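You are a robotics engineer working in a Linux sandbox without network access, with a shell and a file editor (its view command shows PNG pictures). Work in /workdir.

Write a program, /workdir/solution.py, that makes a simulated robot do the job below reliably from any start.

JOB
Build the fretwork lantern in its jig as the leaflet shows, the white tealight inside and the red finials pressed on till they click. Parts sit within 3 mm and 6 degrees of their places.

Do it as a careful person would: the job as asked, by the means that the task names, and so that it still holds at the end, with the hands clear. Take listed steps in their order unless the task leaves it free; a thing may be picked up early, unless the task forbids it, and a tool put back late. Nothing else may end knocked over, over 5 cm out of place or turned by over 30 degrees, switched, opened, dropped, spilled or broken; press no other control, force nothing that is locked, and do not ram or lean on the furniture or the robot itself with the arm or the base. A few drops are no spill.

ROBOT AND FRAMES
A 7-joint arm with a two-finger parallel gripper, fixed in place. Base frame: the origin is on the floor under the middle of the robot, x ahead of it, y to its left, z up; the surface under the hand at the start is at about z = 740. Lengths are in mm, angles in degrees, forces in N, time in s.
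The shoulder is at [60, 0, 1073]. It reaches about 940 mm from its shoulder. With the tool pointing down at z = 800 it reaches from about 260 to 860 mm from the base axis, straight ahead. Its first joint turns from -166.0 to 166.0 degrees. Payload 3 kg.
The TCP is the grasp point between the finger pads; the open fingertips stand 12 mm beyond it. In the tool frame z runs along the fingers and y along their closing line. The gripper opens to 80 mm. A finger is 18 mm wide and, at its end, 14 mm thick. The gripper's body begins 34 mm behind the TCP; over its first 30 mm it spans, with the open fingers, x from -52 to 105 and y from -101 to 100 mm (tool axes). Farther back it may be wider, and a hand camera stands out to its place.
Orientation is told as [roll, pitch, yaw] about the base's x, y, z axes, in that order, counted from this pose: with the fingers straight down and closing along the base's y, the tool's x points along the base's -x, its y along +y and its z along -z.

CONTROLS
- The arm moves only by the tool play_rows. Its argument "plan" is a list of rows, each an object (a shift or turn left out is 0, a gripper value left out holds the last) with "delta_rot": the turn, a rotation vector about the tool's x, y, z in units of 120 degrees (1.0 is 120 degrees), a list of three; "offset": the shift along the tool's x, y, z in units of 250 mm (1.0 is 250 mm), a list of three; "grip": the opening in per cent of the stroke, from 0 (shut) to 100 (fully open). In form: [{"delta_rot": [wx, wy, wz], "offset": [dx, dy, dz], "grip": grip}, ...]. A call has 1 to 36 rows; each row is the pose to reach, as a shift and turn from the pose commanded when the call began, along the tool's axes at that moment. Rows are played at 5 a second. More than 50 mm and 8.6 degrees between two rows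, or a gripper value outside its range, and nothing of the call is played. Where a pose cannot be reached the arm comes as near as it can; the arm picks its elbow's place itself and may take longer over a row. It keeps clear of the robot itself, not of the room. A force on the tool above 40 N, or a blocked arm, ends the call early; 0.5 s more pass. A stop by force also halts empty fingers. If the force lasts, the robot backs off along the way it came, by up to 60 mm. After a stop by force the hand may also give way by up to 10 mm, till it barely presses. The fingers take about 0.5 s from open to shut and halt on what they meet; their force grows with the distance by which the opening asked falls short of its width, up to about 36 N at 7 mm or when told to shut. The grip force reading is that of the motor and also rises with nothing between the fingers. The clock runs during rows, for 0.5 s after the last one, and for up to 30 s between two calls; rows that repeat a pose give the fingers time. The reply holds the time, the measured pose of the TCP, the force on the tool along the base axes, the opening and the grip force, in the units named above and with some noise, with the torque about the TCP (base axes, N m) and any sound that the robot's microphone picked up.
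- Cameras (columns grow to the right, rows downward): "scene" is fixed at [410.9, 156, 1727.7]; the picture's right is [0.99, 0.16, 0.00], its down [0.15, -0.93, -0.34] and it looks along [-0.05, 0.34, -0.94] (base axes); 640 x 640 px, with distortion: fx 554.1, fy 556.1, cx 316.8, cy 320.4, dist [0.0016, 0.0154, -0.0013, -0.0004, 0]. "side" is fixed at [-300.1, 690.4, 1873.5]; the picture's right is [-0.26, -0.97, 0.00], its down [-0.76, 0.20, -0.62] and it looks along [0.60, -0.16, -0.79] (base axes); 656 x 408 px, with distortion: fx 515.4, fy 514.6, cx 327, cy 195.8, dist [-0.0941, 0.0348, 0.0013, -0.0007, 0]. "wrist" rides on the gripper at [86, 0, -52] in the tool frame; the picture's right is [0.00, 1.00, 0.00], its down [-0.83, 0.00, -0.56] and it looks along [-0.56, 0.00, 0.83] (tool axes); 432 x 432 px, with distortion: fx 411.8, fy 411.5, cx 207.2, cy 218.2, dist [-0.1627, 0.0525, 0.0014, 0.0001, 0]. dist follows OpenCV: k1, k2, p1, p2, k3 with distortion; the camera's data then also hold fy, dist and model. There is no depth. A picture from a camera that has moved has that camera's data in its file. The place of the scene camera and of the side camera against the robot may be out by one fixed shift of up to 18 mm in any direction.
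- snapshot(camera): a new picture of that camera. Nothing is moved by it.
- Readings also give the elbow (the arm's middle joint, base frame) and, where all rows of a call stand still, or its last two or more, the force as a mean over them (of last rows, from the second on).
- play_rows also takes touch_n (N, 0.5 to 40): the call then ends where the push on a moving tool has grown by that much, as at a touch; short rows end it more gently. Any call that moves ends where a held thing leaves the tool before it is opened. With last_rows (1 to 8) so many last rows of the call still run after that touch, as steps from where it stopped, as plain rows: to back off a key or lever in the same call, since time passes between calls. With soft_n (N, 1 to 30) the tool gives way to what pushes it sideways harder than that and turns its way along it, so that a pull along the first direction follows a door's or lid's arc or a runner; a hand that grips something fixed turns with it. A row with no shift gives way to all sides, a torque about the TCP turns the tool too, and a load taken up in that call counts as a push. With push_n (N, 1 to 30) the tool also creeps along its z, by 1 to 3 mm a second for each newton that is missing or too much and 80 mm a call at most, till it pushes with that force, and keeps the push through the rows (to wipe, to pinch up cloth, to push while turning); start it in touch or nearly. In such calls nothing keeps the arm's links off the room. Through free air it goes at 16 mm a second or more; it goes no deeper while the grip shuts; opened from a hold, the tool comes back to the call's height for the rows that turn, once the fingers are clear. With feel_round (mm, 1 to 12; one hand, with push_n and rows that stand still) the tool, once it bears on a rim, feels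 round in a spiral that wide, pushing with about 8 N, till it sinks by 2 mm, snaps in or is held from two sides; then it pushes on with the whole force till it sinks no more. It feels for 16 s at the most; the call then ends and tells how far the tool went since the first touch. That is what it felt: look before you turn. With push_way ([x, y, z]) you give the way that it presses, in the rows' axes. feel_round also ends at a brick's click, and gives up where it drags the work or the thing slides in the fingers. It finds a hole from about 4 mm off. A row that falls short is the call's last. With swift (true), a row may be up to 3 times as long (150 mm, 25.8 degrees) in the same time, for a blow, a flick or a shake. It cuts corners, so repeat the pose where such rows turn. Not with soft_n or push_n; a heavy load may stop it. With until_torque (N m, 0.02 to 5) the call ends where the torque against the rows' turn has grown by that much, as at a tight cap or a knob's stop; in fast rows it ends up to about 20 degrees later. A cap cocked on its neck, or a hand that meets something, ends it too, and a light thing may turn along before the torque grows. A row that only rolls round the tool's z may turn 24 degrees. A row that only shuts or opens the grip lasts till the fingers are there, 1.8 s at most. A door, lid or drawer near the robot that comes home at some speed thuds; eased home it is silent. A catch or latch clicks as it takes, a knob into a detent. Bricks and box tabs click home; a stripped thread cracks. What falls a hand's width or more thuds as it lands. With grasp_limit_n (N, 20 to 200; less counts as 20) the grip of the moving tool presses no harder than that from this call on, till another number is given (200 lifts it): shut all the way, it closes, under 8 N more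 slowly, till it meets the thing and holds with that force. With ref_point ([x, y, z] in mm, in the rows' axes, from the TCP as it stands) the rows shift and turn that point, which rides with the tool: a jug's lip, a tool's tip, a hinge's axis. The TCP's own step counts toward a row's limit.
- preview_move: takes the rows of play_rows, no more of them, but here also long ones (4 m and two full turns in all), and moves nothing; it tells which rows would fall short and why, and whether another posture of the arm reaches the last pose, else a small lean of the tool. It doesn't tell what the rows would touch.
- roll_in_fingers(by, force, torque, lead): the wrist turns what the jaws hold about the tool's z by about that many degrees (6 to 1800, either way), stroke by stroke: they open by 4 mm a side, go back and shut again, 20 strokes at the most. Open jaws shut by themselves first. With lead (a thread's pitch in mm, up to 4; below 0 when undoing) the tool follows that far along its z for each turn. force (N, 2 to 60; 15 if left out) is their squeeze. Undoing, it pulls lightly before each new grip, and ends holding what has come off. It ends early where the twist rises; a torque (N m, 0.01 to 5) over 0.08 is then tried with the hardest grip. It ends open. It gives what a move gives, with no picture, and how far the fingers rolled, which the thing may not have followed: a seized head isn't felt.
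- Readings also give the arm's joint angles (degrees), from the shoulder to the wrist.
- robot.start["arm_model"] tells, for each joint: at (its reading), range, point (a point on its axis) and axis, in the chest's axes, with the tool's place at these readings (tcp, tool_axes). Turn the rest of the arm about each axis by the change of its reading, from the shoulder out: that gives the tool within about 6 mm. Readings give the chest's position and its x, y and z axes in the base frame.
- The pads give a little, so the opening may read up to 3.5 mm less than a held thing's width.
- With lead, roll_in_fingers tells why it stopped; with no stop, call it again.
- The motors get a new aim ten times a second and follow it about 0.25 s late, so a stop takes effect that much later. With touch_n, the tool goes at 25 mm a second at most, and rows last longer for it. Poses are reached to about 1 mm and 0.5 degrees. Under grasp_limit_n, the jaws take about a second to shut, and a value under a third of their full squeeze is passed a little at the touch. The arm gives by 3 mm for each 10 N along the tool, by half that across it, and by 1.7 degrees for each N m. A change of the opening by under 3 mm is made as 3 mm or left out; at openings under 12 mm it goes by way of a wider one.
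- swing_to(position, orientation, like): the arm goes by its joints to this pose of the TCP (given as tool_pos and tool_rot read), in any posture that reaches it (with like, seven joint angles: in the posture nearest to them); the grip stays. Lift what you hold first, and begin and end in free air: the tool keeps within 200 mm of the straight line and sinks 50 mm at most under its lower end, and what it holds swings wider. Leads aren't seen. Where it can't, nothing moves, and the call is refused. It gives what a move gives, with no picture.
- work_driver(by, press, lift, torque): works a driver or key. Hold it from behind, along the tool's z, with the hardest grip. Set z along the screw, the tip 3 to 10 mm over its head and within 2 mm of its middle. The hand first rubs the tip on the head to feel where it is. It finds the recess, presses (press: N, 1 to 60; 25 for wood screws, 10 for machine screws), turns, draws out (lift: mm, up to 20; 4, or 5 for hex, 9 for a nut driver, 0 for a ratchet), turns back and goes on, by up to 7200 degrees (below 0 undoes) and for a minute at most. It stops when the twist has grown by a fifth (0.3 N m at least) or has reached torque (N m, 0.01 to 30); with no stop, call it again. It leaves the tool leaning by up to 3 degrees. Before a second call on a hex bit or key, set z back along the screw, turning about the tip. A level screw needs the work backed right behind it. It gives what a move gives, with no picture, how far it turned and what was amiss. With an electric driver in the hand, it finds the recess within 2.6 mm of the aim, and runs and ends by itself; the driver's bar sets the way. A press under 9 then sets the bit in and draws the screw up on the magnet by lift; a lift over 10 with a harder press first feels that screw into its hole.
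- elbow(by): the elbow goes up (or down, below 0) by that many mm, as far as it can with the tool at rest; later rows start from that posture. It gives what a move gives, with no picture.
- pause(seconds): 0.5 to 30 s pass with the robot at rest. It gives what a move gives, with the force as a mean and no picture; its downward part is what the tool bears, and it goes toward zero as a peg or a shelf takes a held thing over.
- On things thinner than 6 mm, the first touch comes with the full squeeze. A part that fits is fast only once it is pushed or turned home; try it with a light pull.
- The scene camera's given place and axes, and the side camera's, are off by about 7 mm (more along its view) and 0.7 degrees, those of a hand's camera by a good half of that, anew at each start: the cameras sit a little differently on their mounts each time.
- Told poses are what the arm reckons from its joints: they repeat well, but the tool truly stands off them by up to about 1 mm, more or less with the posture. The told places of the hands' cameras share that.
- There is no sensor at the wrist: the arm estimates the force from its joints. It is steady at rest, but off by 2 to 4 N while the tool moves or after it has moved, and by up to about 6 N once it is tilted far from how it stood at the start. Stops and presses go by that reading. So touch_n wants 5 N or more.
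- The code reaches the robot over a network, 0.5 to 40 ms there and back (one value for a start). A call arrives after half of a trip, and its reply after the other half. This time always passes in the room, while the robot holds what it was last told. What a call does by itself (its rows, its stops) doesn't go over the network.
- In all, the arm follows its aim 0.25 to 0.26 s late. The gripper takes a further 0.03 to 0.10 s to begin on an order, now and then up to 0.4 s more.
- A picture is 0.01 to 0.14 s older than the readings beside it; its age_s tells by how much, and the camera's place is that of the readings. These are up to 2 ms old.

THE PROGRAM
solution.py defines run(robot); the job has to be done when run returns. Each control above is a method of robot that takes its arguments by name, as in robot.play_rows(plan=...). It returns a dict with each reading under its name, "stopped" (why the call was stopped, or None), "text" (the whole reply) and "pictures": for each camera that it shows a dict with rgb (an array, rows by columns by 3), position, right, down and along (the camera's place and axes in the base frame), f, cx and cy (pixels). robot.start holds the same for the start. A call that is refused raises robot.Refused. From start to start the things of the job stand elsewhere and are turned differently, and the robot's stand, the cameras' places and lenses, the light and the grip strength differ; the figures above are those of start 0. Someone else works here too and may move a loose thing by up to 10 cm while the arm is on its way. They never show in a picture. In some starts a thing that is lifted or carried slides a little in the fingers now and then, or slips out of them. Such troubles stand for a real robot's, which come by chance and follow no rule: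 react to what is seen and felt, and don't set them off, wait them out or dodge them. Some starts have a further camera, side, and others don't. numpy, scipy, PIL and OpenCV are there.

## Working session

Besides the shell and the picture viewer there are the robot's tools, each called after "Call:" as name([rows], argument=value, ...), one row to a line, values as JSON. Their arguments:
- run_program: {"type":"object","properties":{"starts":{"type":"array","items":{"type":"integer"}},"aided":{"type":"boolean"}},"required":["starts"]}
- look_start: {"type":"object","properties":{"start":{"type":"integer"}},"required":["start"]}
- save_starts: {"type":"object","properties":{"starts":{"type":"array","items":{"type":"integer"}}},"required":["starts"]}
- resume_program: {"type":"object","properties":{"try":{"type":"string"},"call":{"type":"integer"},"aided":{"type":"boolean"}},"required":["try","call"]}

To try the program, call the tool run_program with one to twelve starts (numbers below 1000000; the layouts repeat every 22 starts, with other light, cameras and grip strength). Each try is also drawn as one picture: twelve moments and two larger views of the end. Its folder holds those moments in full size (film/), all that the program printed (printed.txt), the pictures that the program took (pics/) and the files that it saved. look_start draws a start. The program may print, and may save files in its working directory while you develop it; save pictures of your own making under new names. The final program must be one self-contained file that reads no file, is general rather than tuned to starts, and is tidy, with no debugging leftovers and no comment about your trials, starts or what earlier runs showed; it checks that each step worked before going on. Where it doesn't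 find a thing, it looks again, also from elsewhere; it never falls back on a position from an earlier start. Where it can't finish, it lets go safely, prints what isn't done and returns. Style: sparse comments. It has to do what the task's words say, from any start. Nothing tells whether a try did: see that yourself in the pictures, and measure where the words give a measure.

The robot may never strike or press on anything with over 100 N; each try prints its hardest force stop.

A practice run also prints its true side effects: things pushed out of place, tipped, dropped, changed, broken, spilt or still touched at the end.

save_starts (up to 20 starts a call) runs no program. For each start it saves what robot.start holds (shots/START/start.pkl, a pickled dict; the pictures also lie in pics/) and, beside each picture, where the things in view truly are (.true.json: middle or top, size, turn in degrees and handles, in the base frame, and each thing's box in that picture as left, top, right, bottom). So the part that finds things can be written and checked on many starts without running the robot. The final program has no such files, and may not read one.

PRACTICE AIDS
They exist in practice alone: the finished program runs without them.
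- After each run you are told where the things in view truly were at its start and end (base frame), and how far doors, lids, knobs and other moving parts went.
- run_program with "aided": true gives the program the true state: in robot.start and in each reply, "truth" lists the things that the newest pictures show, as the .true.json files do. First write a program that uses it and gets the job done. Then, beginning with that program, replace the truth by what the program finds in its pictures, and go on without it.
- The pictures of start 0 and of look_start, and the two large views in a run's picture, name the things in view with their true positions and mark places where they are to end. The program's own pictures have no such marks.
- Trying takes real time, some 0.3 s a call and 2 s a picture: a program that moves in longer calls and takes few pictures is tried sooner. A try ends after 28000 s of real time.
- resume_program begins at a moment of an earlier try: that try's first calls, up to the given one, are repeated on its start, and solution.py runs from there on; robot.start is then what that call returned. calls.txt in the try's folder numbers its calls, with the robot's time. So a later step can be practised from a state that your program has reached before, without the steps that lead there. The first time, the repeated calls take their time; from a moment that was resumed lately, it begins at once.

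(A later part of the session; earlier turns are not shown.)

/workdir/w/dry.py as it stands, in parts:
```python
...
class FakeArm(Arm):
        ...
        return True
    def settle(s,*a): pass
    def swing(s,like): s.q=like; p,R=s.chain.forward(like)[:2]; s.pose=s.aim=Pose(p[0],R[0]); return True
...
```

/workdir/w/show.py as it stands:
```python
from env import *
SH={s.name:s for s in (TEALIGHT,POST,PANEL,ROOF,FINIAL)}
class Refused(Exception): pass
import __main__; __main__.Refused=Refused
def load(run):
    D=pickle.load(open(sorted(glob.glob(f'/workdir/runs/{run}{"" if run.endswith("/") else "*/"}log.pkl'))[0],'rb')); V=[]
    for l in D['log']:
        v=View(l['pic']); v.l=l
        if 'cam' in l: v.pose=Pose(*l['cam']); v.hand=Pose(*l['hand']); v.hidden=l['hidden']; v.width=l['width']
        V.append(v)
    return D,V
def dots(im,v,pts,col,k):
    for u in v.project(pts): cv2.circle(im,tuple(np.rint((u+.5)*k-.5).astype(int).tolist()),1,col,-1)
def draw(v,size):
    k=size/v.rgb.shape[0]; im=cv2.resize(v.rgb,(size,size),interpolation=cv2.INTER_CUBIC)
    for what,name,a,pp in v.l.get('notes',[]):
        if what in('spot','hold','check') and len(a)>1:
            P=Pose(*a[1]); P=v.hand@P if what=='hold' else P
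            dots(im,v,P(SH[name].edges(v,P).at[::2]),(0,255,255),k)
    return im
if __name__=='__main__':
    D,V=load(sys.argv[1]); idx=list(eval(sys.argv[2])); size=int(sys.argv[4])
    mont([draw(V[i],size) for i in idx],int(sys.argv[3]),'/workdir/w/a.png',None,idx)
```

```bash
cd /workdir && sed -i 's/def settle(s,\*a): pass/def settle(s,*a,**k): pass/' w/dry.py && cat src/85_mend.py src/90_job.py
```

```text
# ---------------------------------------------------------------- putting things right

def pushes(part, site, left):
    """Ways to push a part along, about so far left of its middle: the tool behind it, the direction, and a cost."""
    shape, flattest = part.shape, min(part.pose.R.T, key=lambda axis: abs(axis[2]))
    points = part.pose(PANEL_POINTS if shape is PANEL else np.vstack(shape.pieces))
    lines = list(itertools.product(heading(flattest) + np.arange(0, 360, 30 if shape in (TEALIGHT, FINIAL) else 90),
                                   (0, 8, -8) + (16, -16) * (shape is POST)))
    if shape is PANEL and not left and part.middle[2] > site.p[2] + 6:
        # Between the jig and the racks it may be free to slide only along them.
        lines += itertools.product(site.yaw + vec(0, 180), range(-32, 33, 8))
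    for bearing, off in lines:
        way, (along, across, _) = Rz(bearing) @ X, ((points - part.middle) @ Rz(bearing)).T
        met = (np.abs(across - left - off) < 14) | (shape is not PANEL)
        if met.mean() > 0.15:
            rear = along[met].min()
            behind = part.middle + (rear - 21) * way + (left + off) * np.cross(Z, way)
            floor = max(points[met & (along < rear + 20), 2].min(), site.p[2]) + 1.2
            for yaw, pitch in itertools.product(range(0, 360, 30), (0, 20, 28, 35, -20)):
                if not pitch or yaw % 180 == 90 or shape is not PANEL:
                    yield over(behind, bearing + yaw, pitch, floor), way, 0.3 * abs(pitch) + 15 * (yaw % 90 > 0) + abs(off)


def arc(wall, yaw, length, angles):
    """The tool's poses in which the edge of a fingertip turns a panel up about its foot at the wall."""
    return [wall @ Pose([14 + length * np.cos(a) + 2.5 * np.sin(a), 0, 12 + length * np.sin(a) + 1.2 * np.cos(a)], tool(yaw))
            for a in np.radians(angles)]


class Mender(Handler):
    """Finds parts that have got away, and brings them to where they can be taken the right way."""

    def survey(self, side=1, tidy=True):
        self.stand_aside(side)
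        view = self.arm.overview()
        self.bench.survey(view, tidy)
        return view

    def look_for(self, shape, near, overview, guesses=()):
        """Looks from all sides for a part that the bench does not know. Gives it, or None."""
        bench, pose = self.bench, None
        views, spot = [bench.weigh(overview, shape)], vec(*near[:2], bench.table + 40)
        for distance, yaws in ((390, (0, 120, 240)), (290, (45, 135, 225, 315)), (240, (0, 90, 180, 270))):
            for yaw in yaws:
                view = self.view_of(spot, distance, (5, 20, -10), (yaw, yaw - 25, yaw + 25))
                views += [bench.weigh(view, shape)] if view else []
            share, pose = track_down(views, shape, bench.site, [*guesses, *filter(None, [pose])])
            note("looked for", None, shape.name, share, pose and bench.site.inv()(pose(shape.middle)), pose and (bench.site.R.T @ pose.R)[:, 2])
            if share > 0.55 and len(views) > 4 and np.linalg.norm(pose(shape.middle) - spot) < 60:
                poses = alike(shape, right_way_up(views, pose) if shape is PANEL else pose)
                return Part(shape, min(poses, key=lambda pose: pose.R[2, 0]), 1.0, astray=True)
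            if share > 0.25:
                spot = pose(shape.middle)

    def find_again(self, part, near):
        bench, overview = self.bench, self.survey(tidy=False)
        bench.parts = [other for other in bench.parts if other is not part]
        found = part.shape in bench.missing() and self.look_for(part.shape, near, overview, [part.pose])
        if found:
            bench.parts.append(part if part.same_as(found) else found)

    def recover(self):
        """Frees the hand and finds afresh the part that it was busy with."""
        self.let_go()
        if self.busy:
            near = self.arm.pose.p
            self.arm.move(self.arm.pose.at_height(max(near[2], self.bench.table + 200)))
            self.find_again(self.busy, near)
            self.busy = None

    def read_grooves(self, post):
        """Turns the post's pose so that its grooves face +x and +y."""
        view = self.view_of(post.pose([0, 0, POST_HEIGHT]), 160, (34, 20))
        if not view:
            raise Mishap("a post's grooves cannot be seen")
        post.pose = locate(view, PEG, [post.pose], post.pose + POST_HEIGHT * Z, 4, (5, 5, 0.01, 0.01, 0.01, 0.01))[1]
        spots = [[(Rz(yaw) @ vec(x, y, POST_HEIGHT)) for x in (7, 8.5) for y in ys] for ys in ((-2, 0, 2), (6, 7, 8)) for yaw in (0, 90, 180, 270)]
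        rgb = np.log(view.sample(view.project(post.pose(spots))) + 4)
        odd = np.abs((rgb[:4] - np.median(rgb[4:], axis=(0, 1))) @ np.array([[3, -3, 0], [0.3, 0.3, 0]]).T).sum(2).mean(1)
        note("grooves", post, odd)
        post.pose = post.pose @ Pose(R=Rz(90 * (odd + np.roll(odd, -1)).argmax()))

    def ways_to_take(self, part):
        return any_grasps(part, self.bench.table) if part.astray else loose_grasps(part) if part.shape is FINIAL else grasps(part)

    def lay_aside(self, part):
        """Moves a part to a free spot where it can be taken the right way. False if there is no way."""
        bench, shape = self.bench, part.shape
        obstacles, rest = bench.obstacles(part) + [LANTERN.placed(bench.base)], Pose() if part.built else AT_REST[shape]
        poses = [bench.site @ Pose([x, y, 0], Rz(yaw)) @ rest
                 for x in (-140, -175, -210, -245) for y in range(-240, 241, 40) for yaw in range(0, 360, 45)]
        wanted = [box.placed(other.pose, 90) for other in bench.parts if other.astray and other is not part for box in other.shape.boxes]
        room = clearance(carried(shape.boxes, *as_arrays(poses)), obstacles + wanted)
        laid = [Part(shape, pose, 0) for pose, gap in zip(poses, room) if gap > 28]
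        if not laid:
            return False
        cost = self.judge([grasps(option)[0].pose for option in laid], 45, obstacles)[1]
        cost += 0.02 * np.array([np.linalg.norm(option.middle - part.middle) for option in laid])
        plan = self.pick(part, self.ways_to_take, [laid[i].pose for i in np.argsort(cost)[:16] if np.isfinite(cost[i])])
        if plan:
            self.set_down(*plan, 25)
            part.astray, self.busy = part.astray and shape not in LOOSE, None
        return bool(plan)

    def put_in_rack(self, part):
        """Stands a post or a panel in a free place of its rack. False if there is no way."""
        bench = self.bench
        places, depth = (POST_PLACES, TENON) if part.shape is POST else (PANEL_PLACES, SLOT_DEPTH)
        poses = [pose for place in places for pose in alike(part.shape, bench.site @ place)]
        room = clearance(carried(part.shape.boxes, *as_arrays(poses)), [box for other in bench.parts if other is not part for box in other.boxes()])
        if self.put_in(part, self.ways_to_take, [pose for pose, gap in zip(poses, room) if gap > 5], depth) is None:
            return False
        if part.shape is POST:
            self.read_grooves(part)
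        part.astray, self.busy = False, None
        return True

    def push(self, part, start, q, shift):
        """Comes down beside the part with shut fingers and pushes it. False if it met something on the way."""
        arm, self.busy = self.arm, part
        self.tried.append(start)
        arm.grip(0)
        self.travel(start + 65 * Z, q)
        if not arm.move(start + 4 * Z, step=5, touch_n=7):
            raise Mishap(f"the fingers met something beside the {part.shape.name}")
        arm.settle(start + 4 * Z, within=0.3)
        if not arm.move(start, step=0.8, touch_n=7):
            start = arm.pose + 0.8 * Z
            arm.move(start)
        note("push", part, self.bench.site.inv()(start.p), self.bench.site.R.T @ shift, np.round(arm.reply["tool_rot"]))
        return arm.move(start + shift, step=3, touch_n=7)

    def shove(self, part, badness, left=0, blind=0):
        """Pushes a part to where its place is least bad; for the blind stretch it may meet things. False if no push helps."""
        obstacles, steps = self.bench.obstacles(part), np.arange(0, 181, 20)
        starts, ways, cost = zip(*pushes(part, self.bench.site, left))
        shifts = (np.array(ways)[:, None] * steps[:, None]).reshape(-1, 3)
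        q, tight = self.judge([start + step * way for start, way in zip(starts, ways) for step in steps], 0, obstacles)
        q, tight = q.reshape(len(starts), -1, 7), tight.reshape(len(starts), -1)
        moved = carried(part.shape.boxes, part.pose.p + shifts + 3 * Z, np.tile(part.pose.R, (len(shifts), 1, 1)))
        tight[(clearance(moved, obstacles).reshape(tight.shape) < -2) & (steps > blind)] = np.inf
        tight[:, 1:][np.abs(np.diff(q, axis=1)).max(2) > 30] = np.inf
        p, R = as_arrays(starts)
        tight[(clearance(carried(BODY, p, R), part.boxes()) < 12) | (clearance(fingers(p, R, 0), part.boxes()) < 0)] = np.inf
        tight[sum(np.linalg.norm(p - old.p, axis=1) < 12 for old in self.tried) > 1] = np.inf
        outside = distances(part.middle + shifts, [WORK_AREA.placed(self.bench.site)]).reshape(tight.shape)
        tight[outside > outside[:, :1] + 1] = np.inf
        gain = (badness(part.middle[None]) - badness(part.middle + shifts)).reshape(tight.shape)
        cost = np.maximum.accumulate(tight, 1) + np.vstack(np.add(cost, self.staleness(starts)))
        worth = np.where(gain > 8, gain - 0.05 * steps - 0.5 * cost, -np.inf)
        i, k = np.unravel_index(worth.argmax(), worth.shape)
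        if np.isinf(worth[i, k]):
            return False
        self.push(part, starts[i], q[i, 0], (steps[k] + 8) * ways[i])
        self.arm.move(self.arm.pose + -5 * ways[i])
        self.recover()
        return True

    def make_room(self, part):
        """Pushes a part away from other things, within easy reach. False if no push helps."""
        obstacles = self.bench.obstacles(part)
        return self.shove(part, lambda points: (np.abs(np.hypot(*points.T[:2]) - 560) - 130).clip(0) - distances(points, obstacles).clip(0, 120))

    def jog(self, part):
        """Gives a part that is stuck a short push, whichever way the hand can get at it."""
        return self.shove(part, lambda points: np.abs(np.linalg.norm(points - part.middle, axis=1) - 20), blind=20)

    def side_to_raise(self, part, wall):
        """The hand's turn and posture in which it can raise a panel at that wall, or None."""
        for yaw in (90, 270):
            q, cost = self.judge(arc(wall, yaw, 170, [0]) + arc(wall, yaw, 85, range(0, 91, 10)), 0, self.bench.obstacles(part))
            if np.isfinite(cost).all() and np.abs(np.diff(q[:, 6])).max() < 90:
                return yaw, q[0]

    def raise_panel(self, part):
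        """Works a panel that lies flat toward the end of a rack, and there turns it up on edge. False if there is no way."""
        site, zones, skew = self.bench.site, [], wrap(part.pose.yaw - self.bench.site.yaw, 90)
        for wall, half in RACK_ENDS:
            ahead, aside, height = (site @ wall).inv()(part.middle)
            here = site @ wall @ Pose([0, aside, 0])
            side = 0 < ahead < 122 and abs(aside) < half - 6 and height < 6 and abs(skew) < 22 and self.side_to_raise(part, here)
            if side:
                return self.turn_up(part, here, *side, square=abs(skew) < 12)
            if self.side_to_raise(part, site @ wall):
                zones.append(Box([70, 20 - half, 0], [105, half - 20, 200], site @ wall))

        def off_lane(points):
            return 2 * distances(points, [LANE.placed(site)])

        def off_zone(points):
            return distances(points, zones) + off_lane(points)

        def unturned(points):
            return 2 * np.abs(np.linalg.norm(points - part.middle, axis=1) - 1.3 * abs(skew)) + 0.3 * off_zone(points)

        if (part.middle[2] > self.bench.table + 6 or not zones) and self.shove(part, off_lane):
            return True
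        return bool(zones) and (abs(skew) >= 22 and self.shove(part, unturned, 27 * np.sign(skew)) or self.shove(part, off_zone))

    def turn_up(self, part, wall, yaw, q, square):
        """Pushes a flat panel against the wall; if it lay square to that, goes on to stand it up there."""
        arm = self.arm
        start, end = (arc(wall, yaw, length, [0])[0] for length in (wall.inv()(part.pose(PANEL.pieces[0]))[:, 0].max() + 8, 80))
        self.push(part, start, q, end.p - start.p)
        length = wall.inv()(arm.pose.p)[0] - 14
        note("at wall", part, length, wrap(part.pose.yaw - wall.yaw, 90))
        if square and length < 103:
            arm.move(*arc(wall, yaw, length - 1.3, np.arange(2.5, 91, 2.5)), rest=2)
            arm.move(arm.aim + 6 * Z, step=1)
        else:
            arm.move(arm.pose + 5 * wall.R[:, 0])
        self.recover()
        return True

    def put_right(self, part):
        """Brings a part nearer to a pose from which it can be built in. False if there is no way."""
        if self.lay_aside(part) if part.shape in LOOSE else self.put_in_rack(part) or self.lay_aside(part) and self.put_in_rack(part):
            return True
        if part.shape is POST and any(not post.astray and post.near(part) for post in self.bench.waiting(POST)):
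            # It may come free once its neighbours have left the rack.
            return False
        return self.raise_panel(part) if part.shape is PANEL else self.make_room(part)


# ---------------------------------------------------------------- the job

def turns(offset, yaws):
    return [Pose(offset, Rz(yaw)) for yaw in yaws]


# The parts in the leaflet's order, each with the poses on the base in which it may end, and how deep it enters.
PLAN = [(TEALIGHT, turns(RECESS * Z, range(0, 360, 30)), BASE_TOP - RECESS),
        *((POST, turns(Rz(yaw) @ vec(-SPAN, -SPAN, BASE_TOP), [yaw]), TENON) for yaw in (90, 0, 180, 270)),
        *((PANEL, turns(Rz(yaw) @ vec(SPAN, 0, BASE_TOP), (yaw + 90, yaw - 90)), POST_HEIGHT) for yaw in (-90, 0, 180, 90)),
        (ROOF, turns((BASE_TOP + POST_HEIGHT) * Z, (0, 90, 180, 270)), PEG_TOP - POST_HEIGHT),
        *((FINIAL, turns([i * SPAN, j * SPAN, BASE_TOP + POST_HEIGHT + ROOF_THICK], range(0, 360, 15)), 12) for i, j in CORNERS)]


class Builder(Mender):
    """Works through the plan."""

    def __init__(self, robot):
        super().__init__(robot)
        self.hopeless = []

    @property
    def progress(self):
        return sum(part.built for part in self.bench.parts) if self.bench else 0

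    def begin(self):
        for side in (1, -1):
            self.stand_aside(side)
            view = self.arm.overview()
            self.bench = Bench.seen_in(view)
            if self.bench:
                break
        else:
            raise Mishap("the jig is not to be seen")
        self.bench.stock()
        self.bench.survey(view)
        self.calibrate()
        self.bench.stock()
        for post in self.bench.waiting(POST):
            self.read_grooves(post)
        self.survey()

    def comb(self):
        """Looks over the table from close by as long as a loose part is missing."""
        for x, y in ((110, 0), (60, 220), (0, 440), (-220, 330), (-220, 110), (-220, -110), (-220, -330), (0, -440), (60, -220), (240, -330)):
            view = set(LOOSE) & set(self.bench.missing()) and self.view_of(self.bench.site([x, y, 0]), 380)
            if view:
                self.bench.search(view)

    def find(self, shape):
        """The loose parts of that kind. If none is known, it looks again, and then from close by."""
        bench = self.bench
        for side in (1, -1):
            if not bench.waiting(shape):
                self.survey(side, tidy=False)
        if not bench.waiting(shape):
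            self.comb()
        for y in (0, 250):
            if not bench.waiting(shape):
                bench.parts += filter(None, [self.look_for(shape, bench.site([0, y, 0]), self.survey(tidy=False))])
        if not bench.waiting(shape):
            raise Trouble(f"a {shape.name} is nowhere to be seen")
        return bench.waiting(shape)[::1 if shape in LOOSE else -1]

    def take_down(self, part):
        """Takes the lantern apart again until a part beside it can be moved. False if there is no point in that."""
        bench = self.bench
        if self.progress < 2 or bench.count(FINIAL) or part in self.hopeless or np.linalg.norm(part.middle - bench.base.p) > 250:
            return False
        note("take down", part, self.progress)
        for shape, places, _ in PLAN[1:self.progress][::-1]:
            last = min(bench.parts, key=lambda other: np.linalg.norm(other.middle - bench.base(places[0](shape.middle))))
            if not (shape is not ROOF and self.put_in_rack(last) or shape is not POST and self.lay_aside(last)):
                break
            if self.put_right(part):
                return True
        self.hopeless.append(part)
        return True

    def on_base(self, part):
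        return clearance(carried(part.shape.boxes, *as_arrays([part.pose])), [LANTERN.placed(self.bench.base, -8)])[0] < 0

    def dislodge(self, part):
        """The last means for a stray part that holds up the work."""
        return part.shape is POST and self.make_room(part) or self.take_down(part) or self.jog(part)

    def shut_in(self, effort):
        """The finials that could not be taken with that effort once the lantern stands."""
        later = self.bench.fixtures() + self.bench.others + [LANTERN.placed(self.bench.base)]
        return [part for part in self.bench.waiting(FINIAL) if not any(cost < effort for cost, *_ in self.rank(loose_grasps(part), later))]

    def free_finials(self):
        for part in self.shut_in(25):
            note("shut in", part, self.bench.site.inv()(part.middle))
            self.lay_aside(part)
        for _ in range(4):
            if not any(self.put_right(part) or self.take_down(part) for part in self.shut_in(np.inf)):
                break

    def build_next(self):
        """Builds in the part that is due; first it sees to those gone astray, and makes room where none can be taken."""
        moved = []
        for _ in range(24):
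            shape, places, depth = PLAN[self.progress]
            parts = [part for part in self.bench.waiting(PANEL) if shape is POST and self.on_base(part)] or self.find(shape)
            if shape is TEALIGHT and parts[0].same_as(Part(shape, self.bench.base @ places[0], 0)):
                parts[0].built, parts[0].astray = True, False
                return
            if any(self.put_right(part) for part in self.bench.parts if part.astray):
                continue
            if any(self.build_in(part, [self.bench.base @ place for place in places], depth) for part in parts if not part.astray):
                return
            near = [other for kind in LOOSE[::-1] for other in self.bench.waiting(kind) if other not in moved and any(map(other.near, parts))]
            moved.append(next(filter(self.lay_aside, near), None) or next(filter(self.make_room, near), None))
            if not moved[-1] and not any(self.dislodge(part) for part in parts if part.astray):
                self.find_again(parts[0], parts[0].middle)
                raise Mishap(f"no {shape.name} can be taken")
        raise Trouble(f"no {shape.name} can be brought to where it can be taken")

    def advance(self):
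        """Builds in one more part. Each stage begins with a look at the whole table."""
        if self.progress == len(PLAN):
            return
        if self.progress and not self.bench.count(FINIAL):
            if not self.bench.count(PLAN[self.progress][0]):
                self.survey(tidy=not self.bench.missing())
                self.comb()
            self.free_finials()
        self.build_next()

    def persist(self, step):
        """Does the step; after a mishap it frees the hand, looks afresh and takes it up again."""
        for attempt in range(12):
            try:
                if attempt:
                    self.recover()
                return step()
            except (Mishap, self.arm.robot.Refused) as mishap:
                note("MISHAP", None, str(mishap))
                note("look", self.held)
                last = mishap
        raise Trouble(last)

    def build(self):
        self.persist(self.begin)
        for _ in range(4 * len(PLAN)):
            self.persist(self.advance)
        if self.progress < len(PLAN):
            raise Trouble("the work does not get on")


def run(robot):
    builder = Builder(robot)
    try:
        builder.build()
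    except Exception as trouble:
        note("trace")
        print(f"Stopped: {trouble}. Not built in: {', '.join(shape.name for shape, *_ in PLAN[builder.progress:])}.")
    for finish in (builder.let_go, builder.stand_aside):
            finish()
```

```bash
cd /workdir && cat src/30_arm.py src/40_kit.py; cat w/t25.py; cat w/t21.py
```

```text
# ---------------------------------------------------------------- the arm

FINGER_END, GENTLE, FIRM = 9.5, 20, 200
TILT = np.radians(34.25)
MOUNT = Pose([86.4, 0, -52], [[0, -np.cos(TILT), -np.sin(TILT)], [1, 0, 0], [0, -np.sin(TILT), np.cos(TILT)]])


class Arm:
    """Moves and looks in true coordinates, given the joints' zero errors and the camera's true mount."""

    def __init__(self, robot):
        self.robot, self.chain = robot, Chain(robot.start)
        self.mount, self.joint_error = MOUNT, np.zeros(7)
        self.read(robot.start)
        self.aim = self.pose

    def read(self, reply):
        self.reply, self.stopped = reply, reply.get("stopped")
        roll, pitch, yaw = reply["tool_rot"]
        self.told = Pose(reply["tool_pos"], tool(yaw, pitch, roll))
        self.q, self.width = np.array(reply["joint angles"], float), float(reply["width"])
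        self.joints = [a[0] for a in self.chain.forward(self.q)[2:]]
        self.pose = self.corrected(self.told, self.joints, self.joint_error)

    @staticmethod
    def corrected(told, joints, error):
        axes, points = joints
        return Pose(told.p + np.radians(error) @ np.cross(axes, told.p - points), turn(error @ axes) @ told.R)

    def play(self, poses, grip=None, **options):
        back = self.aim.inv()
        rows = [{"offset": (d.p / 250).tolist(), "delta_rot": (turn_of(d.R) / 120).tolist()}
                for d in (back @ pose for pose in poses)]
        if grip is not None:
            for row in rows:
                row["grip"] = float(np.clip(grip / 0.8, 0, 100))
        self.read(self.robot.play_rows(plan=rows, **options))
        self.aim = self.pose if self.stopped else poses[-1]
        return not self.stopped

    def move(self, *path, step=40.0, rest=0, **options):
        """Straight lines through the poses, step mm a row. False if something stopped it."""
        poses, last = [], self.aim
        for goal in path:
            far, round_by = last.gap(goal)
            count = max(1, int(np.ceil(max(far / step, round_by / 8))))
            poses += [last.toward(goal, (i + 1) / count) for i in range(count)]
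            last = goal
        poses += [last] * rest
        return all(self.play(poses[i:i + 36], **options) for i in range(0, len(poses), 36))

    def settle(self, goal, point=(0, 0, 0), within=0.6):
        """Takes out what the servos leave over, for a point that rides with the tool."""
        for gain in (1.0, 0.6, 0.5, 0.4):
            miss = goal(point) - self.pose(point)
            if np.linalg.norm(miss * vec(1, 1, 0.4)) < within:
                break
            self.aim = goal + -gain * miss
            self.move(goal)
        self.aim = goal

    def swing(self, posture):
        path = [Pose(p, R) for p, R in zip(*self.chain.forward(np.linspace(self.q, posture, 12))[:2])]
        angles = Rotation.from_matrix(path[-1].R @ TOOL_DOWN).as_euler("xyz", degrees=True)
        try:
            self.read(self.robot.swing_to(position=path[-1].p.tolist(), orientation=angles.tolist(), like=posture.tolist()))
        except self.robot.Refused:
            note("REFUSED", None, self.q, posture, sys.exc_info()[1])
            return self.move(*path, touch_n=15)
        self.aim = self.pose
        return not self.stopped

    def grip(self, opening, limit=FIRM):
        self.play([self.aim] * 2, opening, grasp_limit_n=limit)
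        return self.width

    def look(self):
        picture = self.robot.snapshot(camera="wrist")["pictures"]["wrist"]
        view = View(picture)
        view.told = Pose(self.told.p, view.pose.R @ MOUNT.R.T)
        view.joints, view.width = self.joints, self.width
        view.hand = self.corrected(view.told, self.joints, self.joint_error)
        view.pose = view.hand @ self.mount
        for side in (1, -1):
            inner = side * (self.width / 2 - 1.5)
            view.cover(view.hand(corners([-10, inner, -12], [10, inner + side * 17, FINGER_END + 1])))
            view.cover(view.hand(corners([-11, inner + side * 8, -30], [11, inner + side * 30, -4])))
        return view

    def overview(self):
        return View(self.robot.snapshot(camera="scene")["pictures"]["scene"])


# ---------------------------------------------------------------- the kit
# The site's frame lies on the table under the jig's middle, with y toward the racks.

TABLE, BASE_TOP, RECESS, POST_HEIGHT, PEG_TOP, ROOF_THICK, SPAN = 740.0, 22.0, 14.5, 100.0, 122.0, 10.0, 48.0
TENON, SLOT_DEPTH = 17.0, 20.0
RACK_PLACES, POST_ROW, PANEL_ROW = (-84, -28, 28, 84), 170.0, 290.0
CORNERS = ((-1, -1), (1, -1), (1, 1), (-1, 1))
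ANY, LIGHTER, DARKER = (0, 0, 0), (1, 1, 1), (-1, -1, -1)
OFF_WOOD, ONTO_WOOD, OFF_RED, OFF_PINE = (-1, 0, 0.8), (0.7, 0, -1), (-1, 1.3, 0), (-1, -1, 0.3)


class Box:
    def __init__(self, low, high, pose=Pose()):
        low, high = np.asarray(low, float), np.asarray(high, float)
        self.pose, self.half = pose @ Pose((low + high) / 2), (high - low) / 2

    def placed(self, pose, grow=0.0):
        return Box(-self.half - grow, self.half + grow, pose @ self.pose)

    def corners(self, grow=0.0):
        return self.pose(corners(-self.half - grow, self.half + grow))


class Shape:
    """Convex pieces, the change of colour off their outline, marks on faces that look up, a point to press on,
    and by colour some points that show it."""

    def __init__(self, name, pieces, change, marks=None, top=None, **dabs):
        self.name, self.pieces, self.change, self.marks, self.top, self.dabs = name, pieces, change, marks, top, dabs
        self.boxes = [Box(piece.min(0), piece.max(0)) for piece in pieces]
        self.middle = self.boxes[0].pose.p

    def edges(self, view, pose):
        eye = pose.inv()(view.pose.p)
        edges = silhouette(self.pieces, eye, self.change, max(1.0, np.linalg.norm(eye - self.middle) / 150))
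        return edges + self.marks if self.marks and eye[2] > self.marks.at[:, 2].max() else edges


def square(half, bottom, top):
    return corners([-half, -half, bottom], [half, half, top])


def rings(count, *profile):
    return np.vstack([circle([0, 0, z], r, 0, count).at for r, z in profile])


def mirrored(*points):
    return np.array([(side * x, 0, z) for x, z in points for side in (1, -1)], float)


TEALIGHT = Shape("tealight", [lathe((19.1, 0), (19.1, 17))], ANY, circle([0, 0, 17], 19.1, DARKER, 48), white=rings(8, (16, 16), (8, 16)))
PEG = Shape("peg", [lathe((3.6, POST_HEIGHT), (3.6, PEG_TOP - 5), (1.7, PEG_TOP))], OFF_PINE)
POST = Shape("post", [square(10, 0, POST_HEIGHT), np.vstack([square(6, -15, 0), square(4.3, -17, -15)]), *PEG.pieces], ANY, top=PEG_TOP * Z,
             dark=np.vstack([square(3, -14, -7), *(square(8, z, z + 19) for z in (2, 40, 79))]), pine=np.outer(range(104, 121, 2), Z))
PANEL = Shape("panel", [np.vstack([corners([-42.5, -2, 3], [42.5, 2, 99.5]), corners([-39.5, -2, 0], [39.5, 2, 3])])], OFF_PINE, top=99.5 * Z,
              pine=mirrored((12, 4), (38, 5), (39, 28), (39, 50), (39, 72), (39, 96), (12, 96), (24, 81), (28, 75)),
              dark=mirrored((4, 78), (23, 20), (8, 20)))
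PANEL_POINTS = np.array([(x, y, z) for x in np.linspace(-42.5, 42.5, 18) for y in (-2, 2) for z in np.linspace(0, 99.5, 21)])
ROOF = Shape("roof", [np.vstack([square(65, 0, ROOF_THICK - 1.5), square(63.5, 0, ROOF_THICK)]), lathe((23.3, ROOF_THICK), (23.3, 28.5), (22, 30))],
             OFF_WOOD, sum(circle([i * SPAN, j * SPAN, 9.6], 4, (1, 0, 0), 16) for i, j in CORNERS), (-14, -14, 30),
             dark=np.vstack([square(62, 2, 8), rings(4, (62, 5), (21, 28)), rings(8, (45, 5))]))
FINIAL = Shape("finial", [lathe((9.7, 0), (9.8, 13), (8.3, 17.6), (3.4, 22)), lathe((3.4, 22), (2.6, 25))], OFF_RED, top=25 * Z,
               red=rings(6, (8.5, 1), (8.5, 13), (1.5, 23)))
KIT = {TEALIGHT: 1, POST: 4, PANEL: 4, ROOF: 1, FINIAL: 4}
LOOSE = (TEALIGHT, ROOF, FINIAL)

JIG = [Box([-45, -84, 0], [45, 84, 12]), Box([-84, -45, 0], [84, 45, 12]), Box([-65, -65, 0], [65, 65, BASE_TOP])]
LANTERN = Box([-66, -66, 0], [66, 66, 157])
RACKS = [Box([-120, POST_ROW - 22, 0], [120, POST_ROW + 22, 22]), Box([-110, PANEL_ROW - 55, 0], [110, PANEL_ROW + 55, 24])]
RACK_ENDS = [(Pose([-110, PANEL_ROW, 0], Rz(180)), 55), (Pose([-120, POST_ROW, 0], Rz(180)), 22)]
LANE, WORK_AREA = Box([-225, -400, 0], [-185, 400, 200]), Box([-260, -340, 0], [160, 330, 200])
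SCREWS = sum(circle([i * a, j * b, 12.05], 3.56, ONTO_WOOD, 16) for i, j in CORNERS for a, b in ((74.78, 32.88), (32.88, 74.78)))
BASE_MARKS = sum(oblong([i * SPAN, j * SPAN, BASE_TOP - 1], 6.3, 6.3, (1, 0, 0)) for i, j in CORNERS)
BASE_IN_JIG = Shape("base", [box.corners() for box in JIG], OFF_WOOD, SCREWS + BASE_MARKS)
POST_PLACES = [Pose([x, POST_ROW, BASE_TOP]) for x in RACK_PLACES]
PANEL_PLACES = [Pose([x, PANEL_ROW, 4], Rz(90)) for x in RACK_PLACES]
SITE = Shape("site", [box.corners() for box in JIG + RACKS] + [place(POST.pieces[0]) for place in POST_PLACES]
             + [place(PANEL.pieces[0]) for place in PANEL_PLACES], OFF_WOOD)
LEAN = Pose(R=turn(30 * Y))
LEAFLET = Shape("leaflet", [LEAN(corners([0, -212, 0], [1, 212, 305]))], DARKER)
LEAFLET_STAND = [Box([0, -212, 0], [4, 212, 306], LEAN), Box([0, -212, -5], [190, 212, 0]), Box([0, -130, 0], [165, 130, 306], LEAN)]
LYING, ON_SHOULDER = Pose([-12.5, 0, 9.8], turn(90 * Y)), Pose([-12, 0, 13.1], turn(106.5 * Y))
AT_REST = {TEALIGHT: Pose(), POST: Pose([-50, 0, 10], turn(90 * Y)), PANEL: Pose([-50, 0, 42.5], turn(90 * Y)), ROOF: Pose(), FINIAL: LYING}
STEADY = {TEALIGHT: 120, ROOF: 25}
ON_TABLE = (30, 30, 0.01, 0.01, 0.01, 30)


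def warmth(rgb):
    return np.log((rgb[..., 0] + 4) / (rgb[..., 2] + 4))


def colours(view):
    """Masks of what is wooden, dark wood, pine, red and white, told against the grey of the table."""
    rgb, clear = view.smooth, view.hidden == 0
    grey = clear & (np.abs(warmth(rgb)) < 0.4) & (rgb.sum(2) > 0.7 * np.percentile(rgb.sum(2)[clear], 70))
    rgb = rgb * (128 / np.median(rgb[grey], axis=0))
    ruddy, yellow = -np.diff(np.log(rgb + 4)).transpose(2, 0, 1)
    red = rgb @ vec(1, -2, 1) > 0.19 * rgb.sum(2) + 10
    pine = (yellow > np.maximum(0.3, 1.4 * ruddy)) & (ruddy < 0.42)
    white = (rgb.min(2) > 165) | ((rgb[..., 0] > 140) & (np.abs(warmth(rgb) - 0.16) < 0.09))
    masks = {"wood": (warmth(rgb) > 0.42) & ~red, "dark": (ruddy > 0.38) & ~pine & ~red, "pine": pine, "red": red, "white": white}
    return {colour: mask & clear for colour, mask in masks.items()}


def find_site(view, near, reach, yaws):
    """Matches the plan of jig and racks to the wooden parts of the picture. Gives the pose and the match (to 1)."""
    step, size = 4.0, 95
    span = step * np.arange(-size - reach // step, size + reach // step + 1)
    uv = view.project(np.stack(np.broadcast_arrays(near[0] + span, near[1] + span[:, None], TABLE + 20), -1))
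    seen = view.sees(uv).astype(np.float32)
    wood = (2 * view.sample(uv, colours(view)["wood"].astype(np.float32)) - 1) * seen
    found = (-1, None)
    for yaw in yaws:
        plan = np.zeros((2 * size + 1,) * 2, np.uint8)
        for box in JIG + RACKS:
            cv2.fillConvexPoly(plan, cv2.convexHull(np.rint((box.corners(-2) @ Rz(yaw).T)[:, :2] / step + size).astype(np.int32)), 1)
        plan = 2 * plan.astype(np.float32) - cv2.dilate(plan, cv2.getStructuringElement(cv2.MORPH_ELLIPSE, (15, 15)))
        score = cv2.matchTemplate(wood, plan, cv2.TM_CCORR)
        _, top, _, (i, j) = cv2.minMaxLoc(score)
        if top > found[0]:
            in_view = (np.abs(plan) * seen[j:j + len(plan), i:i + len(plan)]).sum()
            found = top, Pose([near[0] + span[i + size], near[1] + span[j + size], TABLE], Rz(yaw)), top / in_view
    return found[1:]
from t8 import *
from show import load
exec(open('/workdir/dev/s160.py').read())
def bench160(built):
    st=STATE; m=make(160%22); b=m.bench=Bench(Pose(*st['site']), Pose(*st['eye']), Pose(*st['leaflet'])); b.base=Pose(*st['base']); m.bearing=st['bearing']
    b.others=[Box(-np.array(h), h, Pose(*p)) for h, p in st['others']]
    shapes={s.name:s for s in KIT}; b.parts=[Part(shapes[n], Pose(*p), s) for n,p,s in st['parts']]
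    for shape, places, _ in PLAN[:built]:
        part=b.waiting(shape)[-1]; part.pose, part.slack, part.built = b.base@places[0], 0.5, True
    return m,b
D,V=load(sys.argv[1])
pp=[n[3] for v in V for n in v.l.get('notes',[]) if n[0]=='take down'][0]
P=Pose(*pp)
def whypush(m,b,p):
    obs=b.obstacles(p); S,W,C=zip(*[o for o in pushes(p,b.site,0) if (b.site.R.T@o[1])[0]<-0.99]); pp,R=as_arrays(S); T=table_top(b.table)
    tips=clearance(fingers(pp,R,0),obs); body=clearance(carried(BODY,pp,R),obs+[T]); q,spare=m.arm.chain.inverse(S); wr=clearance(links(m.arm.chain,q),obs+[T]); own=clearance(carried(BODY,pp,R),p.boxes()); ownf=clearance(fingers(pp,R,0),p.boxes())
    mg=np.min([tips-0.8,body-2.5,spare-4,wr-5,own-12,ownf],0); print('  starts',(mg>0).sum())
    for i in np.argsort(-mg)[:4]: print('  ',b.site.inv()(pp[i]).round(),(b.site.R.T@R[i])[:,2].round(2),(b.site.R.T@R[i])[:,1].round(2),'tips',tips[i].round(1),'body',body[i].round(1),'spare',spare[i].round(),'wr',wr[i].round(),own[i].round(),ownf[i].round())
if __name__=='__main__':
  for built,places in ((8,()),(4,(0,)),(4,(3,)),(3,(0,3)),(3,(0,1))):
    m,b=bench160(built); p=b.waiting(PANEL)[0]; p.pose=P; p.astray=True
    for post,k in zip(b.waiting(POST),places): post.pose=b.site@POST_PLACES[k]
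    for pan,k in zip(b.waiting(PANEL)[1:],range(3)): pan.pose=b.site@PANEL_PLACES[k]
    print(built,places,'leaflet',b.leaflet.p.round())
    whypush(m,b,p); EV.clear(); print(m.put_right(p),EV)
    obs=b.obstacles(p); sh=np.outer(range(0,181,20),b.site.R@-X); print('   moved',clearance(carried(p.shape.boxes,P.p+sh+3*Z,np.tile(P.R,(10,1,1))),obs).round(1))
from t8 import *
def case(s,at,yaw,z=0,nposts=3):
    m=make(s); b=m.bench; t=b.waiting(TEALIGHT)[0]; t.pose=b.base@PLAN[0][1][0]; t.built=True
    P=b.waiting(POST)[::-1]
    for i in range(nposts): P[i].pose=b.base@PLAN[1+i][1][0]; P[i].built=True
    p=P[nposts]; p.astray=True; p.pose=b.site@Pose([*at,z],Rz(yaw))@AT_REST[POST]; return m,b,p
def whypush(m,b,p):
    obs=b.obstacles(p); S,W,C=zip(*pushes(p,b.site,0)); pp,R=as_arrays(S); T=table_top(b.table)
    tips=clearance(fingers(pp,R,0),obs); body=clearance(carried(BODY,pp,R),obs+[T]); q,spare=m.arm.chain.inverse(S); wr=clearance(links(m.arm.chain,q),obs+[T]); own=clearance(carried(BODY,pp,R),p.boxes())
    mg=np.min([tips-0.8,body-2.5,spare-4,wr-5,own-12],0); print('  starts',(mg>0).sum())
    for i in np.argsort(-mg)[:4]: print('  ',b.site.inv()(pp[i]).round(),(b.site.R.T@R[i])[:,2].round(2),(b.site.R.T@R[i])[:,1].round(2),'way',(b.site.R.T@W[i]).round(1),'tips',tips[i].round(1),'body',body[i].round(1),'spare',spare[i].round(),'wr',wr[i].round(),own[i].round())
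if __name__=='__main__':
  for at,yaw in (((-4,222),0),((-4,222),180),((-4,213),0),((30,204),180)):
    m,b,p=case(18,at,yaw); print(at,yaw); why(m,p,any_grasps(p,b.table)); whypush(m,b,p); EV.clear(); print('   ',m.put_right(p),EV)
```

```bash
cd /workdir && ./mk && (timeout 500 python3 w/t25.py 054_start160/ 2>&1 | tail -50)
```

```text
1836 solution.py
8 () leaflet [178.  89.  -0.]
  starts 3
   [ 62. 105.  29.] [ 0.   -0.34 -0.94] [1. 0. 0.] tips 11.4 body 9.8 spare 17.0 wr 40.0 36.0 6.0
   [ 54. 121.  19.] [ 0.  0. -1.] [1. 0. 0.] tips 16.0 body 8.5 spare 21.0 wr 25.0 18.0 3.0
   [ 58. 113.  25.] [ 0.   -0.34 -0.94] [1. 0. 0.] tips 16.4 body 5.1 spare 17.0 wr 40.0 36.0 6.0
   [64. 97. 32.] [ 0.   -0.34 -0.94] [1. 0. 0.] tips 11.7 body 1.8 spare 18.0 wr 40.0 36.0 5.0
False ['[8pa(-5,89) NO]']
   moved [ -1.5 -18.4 -23.3 -16.5  -7.9  -1.5  -1.5   6.1  24.1  40. ]
4 (0,) leaflet [178.  89.  -0.]
  starts 3
   [ 62. 105.  29.] [ 0.   -0.34 -0.94] [1. 0. 0.] tips 11.4 body 9.8 spare 17.0 wr 20.0 36.0 6.0
   [ 54. 121.  19.] [ 0.  0. -1.] [1. 0. 0.] tips 16.0 body 8.5 spare 21.0 wr 31.0 18.0 3.0
   [ 58. 113.  25.] [ 0.   -0.34 -0.94] [1. 0. 0.] tips 16.4 body 5.1 spare 17.0 wr 16.0 36.0 6.0
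   [64. 97. 32.] [ 0.   -0.34 -0.94] [1. 0. 0.] tips 11.7 body 1.8 spare 18.0 wr 23.0 36.0 5.0
True ['[4pa(-5,89) NO]', 'push[-5. 89.]by[-28.  -0.]']
   moved [-1.5 -1.5 -1.5 -1.5 -1.5 -1.5 -1.5  6.1 24.1 40. ]
4 (3,) leaflet [178.  89.  -0.]
  starts 0
   [74. 73. 43.] [ 0.   -0.34 -0.94] [-1. -0. -0.] tips 1.9 body -2.1 spare 49.0 wr 40.0 38.0 6.0
   [ 58. 113.  23.] [ 0.  0. -1.] [1. 0. 0.] tips 19.0 body -2.6 spare 21.0 wr 40.0 22.0 4.0
   [74. 65. 45.] [ 0.   -0.34 -0.94] [-1. -0. -0.] tips -0.8 body -6.3 spare 50.0 wr 40.0 37.0 6.0
   [ 62. 105.  27.] [ 0.  0. -1.] [1. 0. 0.] tips 12.0 body -7.5 spare 21.0 wr 40.0 22.0 4.0
False ['[4pa(-5,89) NO]']
   moved [-1.5 -1.5 -1.5 -1.5 -1.5 -1.5 -1.5  6.1 24.1 40. ]
3 (0, 3) leaflet [178.  89.  -0.]
  starts 29
   [72. 81. 37.] [ 0.  0. -1.] [-0.87  0.5   0.  ] tips 8.5 body 13.9 spare 51.0 wr 40.0 29.0 8.0
   [74. 57. 45.] [ 0.  0. -1.] [-0.87 -0.5   0.  ] tips 11.0 body 20.1 spare 52.0 wr 40.0 35.0 7.0
   [74. 57. 45.] [ 0.  0. -1.] [0.87 0.5  0.  ] tips 11.0 body 20.1 spare 51.0 wr 40.0 35.0 7.0
   [68. 89. 34.] [ 0.  0. -1.] [-0.87  0.5   0.  ] tips 11.9 body 9.0 spare 51.0 wr 40.0 26.0 8.0
True ['[3pa(-5,89) NO]', 'push[-5. 89.]by[-188.   -0.]']
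   moved [-1.5 -1.5 -1.5 -1.5 -1.5 -1.5 -1.5  6.1 24.1 40. ]
3 (0, 1) leaflet [178.  89.  -0.]
  starts 77
   [74. 65. 43.] [ 0.  0. -1.] [-0.5   0.87  0.  ] tips 9.1 body 21.8 spare 52.0 wr 40.0 35.0 8.0
   [74. 65. 43.] [ 0.  0. -1.] [ 0.5  -0.87  0.  ] tips 9.1 body 21.8 spare 17.0 wr 40.0 35.0 8.0
   [72. 81. 37.] [ 0.  0. -1.] [-0.87  0.5   0.  ] tips 8.5 body 13.1 spare 51.0 wr 35.0 29.0 8.0
   [72. 81. 37.] [ 0.  0. -1.] [ 0.87 -0.5   0.  ] tips 8.5 body 13.4 spare 11.0 wr 40.0 29.0 8.0
True ['[3pa(-5,89) NO]', 'push[-5. 89.]by[-188.   -0.]']
   moved [-1.5 -1.5 -1.5 -1.5 -1.5 -1.5 -1.5  6.1 24.1 40. ]
```

```bash
cd /workdir && cat dev/drop.py dev/e9.py dev/p5.py dev/p4.py; cat w/nt.sh; nproc
```

```text
RNG = [None]
def drop_in_transit(b, goal, like, u):
    arm = b.arm; (first, last), postures = b.route(goal, like)
    P = [arm.pose.toward(first, t) for t in np.linspace(0, 1, 7)[1:]]
    q = np.linspace(postures[1], postures[-2], max(14, int(np.abs(postures[1] - postures[-2]).max() / 7)))
    P += [Pose(p, R) for p, R in zip(*arm.chain.forward(q)[:2])][1:] + [last.toward(goal, t) for t in np.linspace(0, 1, 4)[1:]] + [goal] * 2
    k = int(u * (len(P) - 2)); P = P[:k + 2]; w = arm.width
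    Q, prev = [], arm.aim
    for p in P:
        d, a = prev.gap(p); n = int(max(d / 45, a / 8)) + 1
        Q += [prev.toward(p, (i + 1) / n) for i in range(n)]; prev = p
    P = Q; k = len(P) - 2
    while len(P) > 30:
        arm.play(P[:20]); P = P[20:]; k -= 20
    back = arm.aim.inv()
    rows = [{"offset": (d.p / 250).tolist(), "delta_rot": (turn_of(d.R) / 120).tolist()} for d in (back @ p for p in P)]
    for r in rows[k:]: r['grip'] = (w + 8) / 0.8
    arm.read(arm.robot.play_rows(plan=rows)); arm.aim = arm.pose
    say('DROP', b.held.shape.name, round(u, 2), 'at', b.bench.site.inv()(arm.pose.p))
    arm.grip(0)
import sys
_travel = Mover.travel
DROPPLAN = {}
def travel(self, goal, like=None, detour=True):
    if self.held and DROPPLAN.get(self.held.shape) and not self.held.astray and like is not None and sys._getframe(2).f_code.co_name == 'build_in' and sys._getframe(1).f_code.co_name == 'put_in':
        u = DROPPLAN[self.held.shape].pop(0)
        if u is not None:
            drop_in_transit(self, goal, like, u)
            raise Mishap('dropped (dev)')
    return _travel(self, goal, like, detour)
Mover.travel = travel
def _run(robot):
    b = Builder(robot); rng = np.random.default_rng(int(abs(robot.start['tool_pos'][0] * 10) + abs(robot.start['tool_pos'][1] * 1000)))
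    U = lambda: rng.uniform(0.02, 0.98)
    DROPPLAN.update(DROPS(rng, U))
    say({k.name: v for k, v in DROPPLAN.items()})
    try:
        b.persist(b.begin)
        for _ in range(40):
            if b.progress < (0, 0, 1, 5, 9, 10, 14)[UPTO]: b.persist(b.advance)
    except Trouble as e:
        say('TROUBLE', b.progress, e); print('TROUBLE', b.progress, e)
    b.let_go(); b.stand_aside()
UPTO = 4
def DROPS(rng, U):
    return {PANEL: [None] * rng.integers(4) + [rng.uniform(0.35, 0.8)]}
UPTO = 4
def DROPS(rng, U):
    V = lambda: rng.uniform(0.05, 0.45)
    return {POST: [None] * rng.integers(4) + [V()], PANEL: [None] * rng.integers(4) + [V()]}
grep -v -e tracked -e " spot " -e " grip " -e lowered -e grooves -e "let go" runs/$1/notes.txt | cut -c1-130 | sed 's/ z [0-9.]* F .*//; s/\(0\.[0-9][0-9]\)[0-9]*/\1/' | awk '/looked for/{h=$0;next} {if(h)print h; h=""; print} END{if(h)print h}' | head -${2:-60}
2
```

```bash
cd /workdir && ./mk dev/drop.py dev/e9.py dev/p5.py
```

```text
1882 solution.py
```

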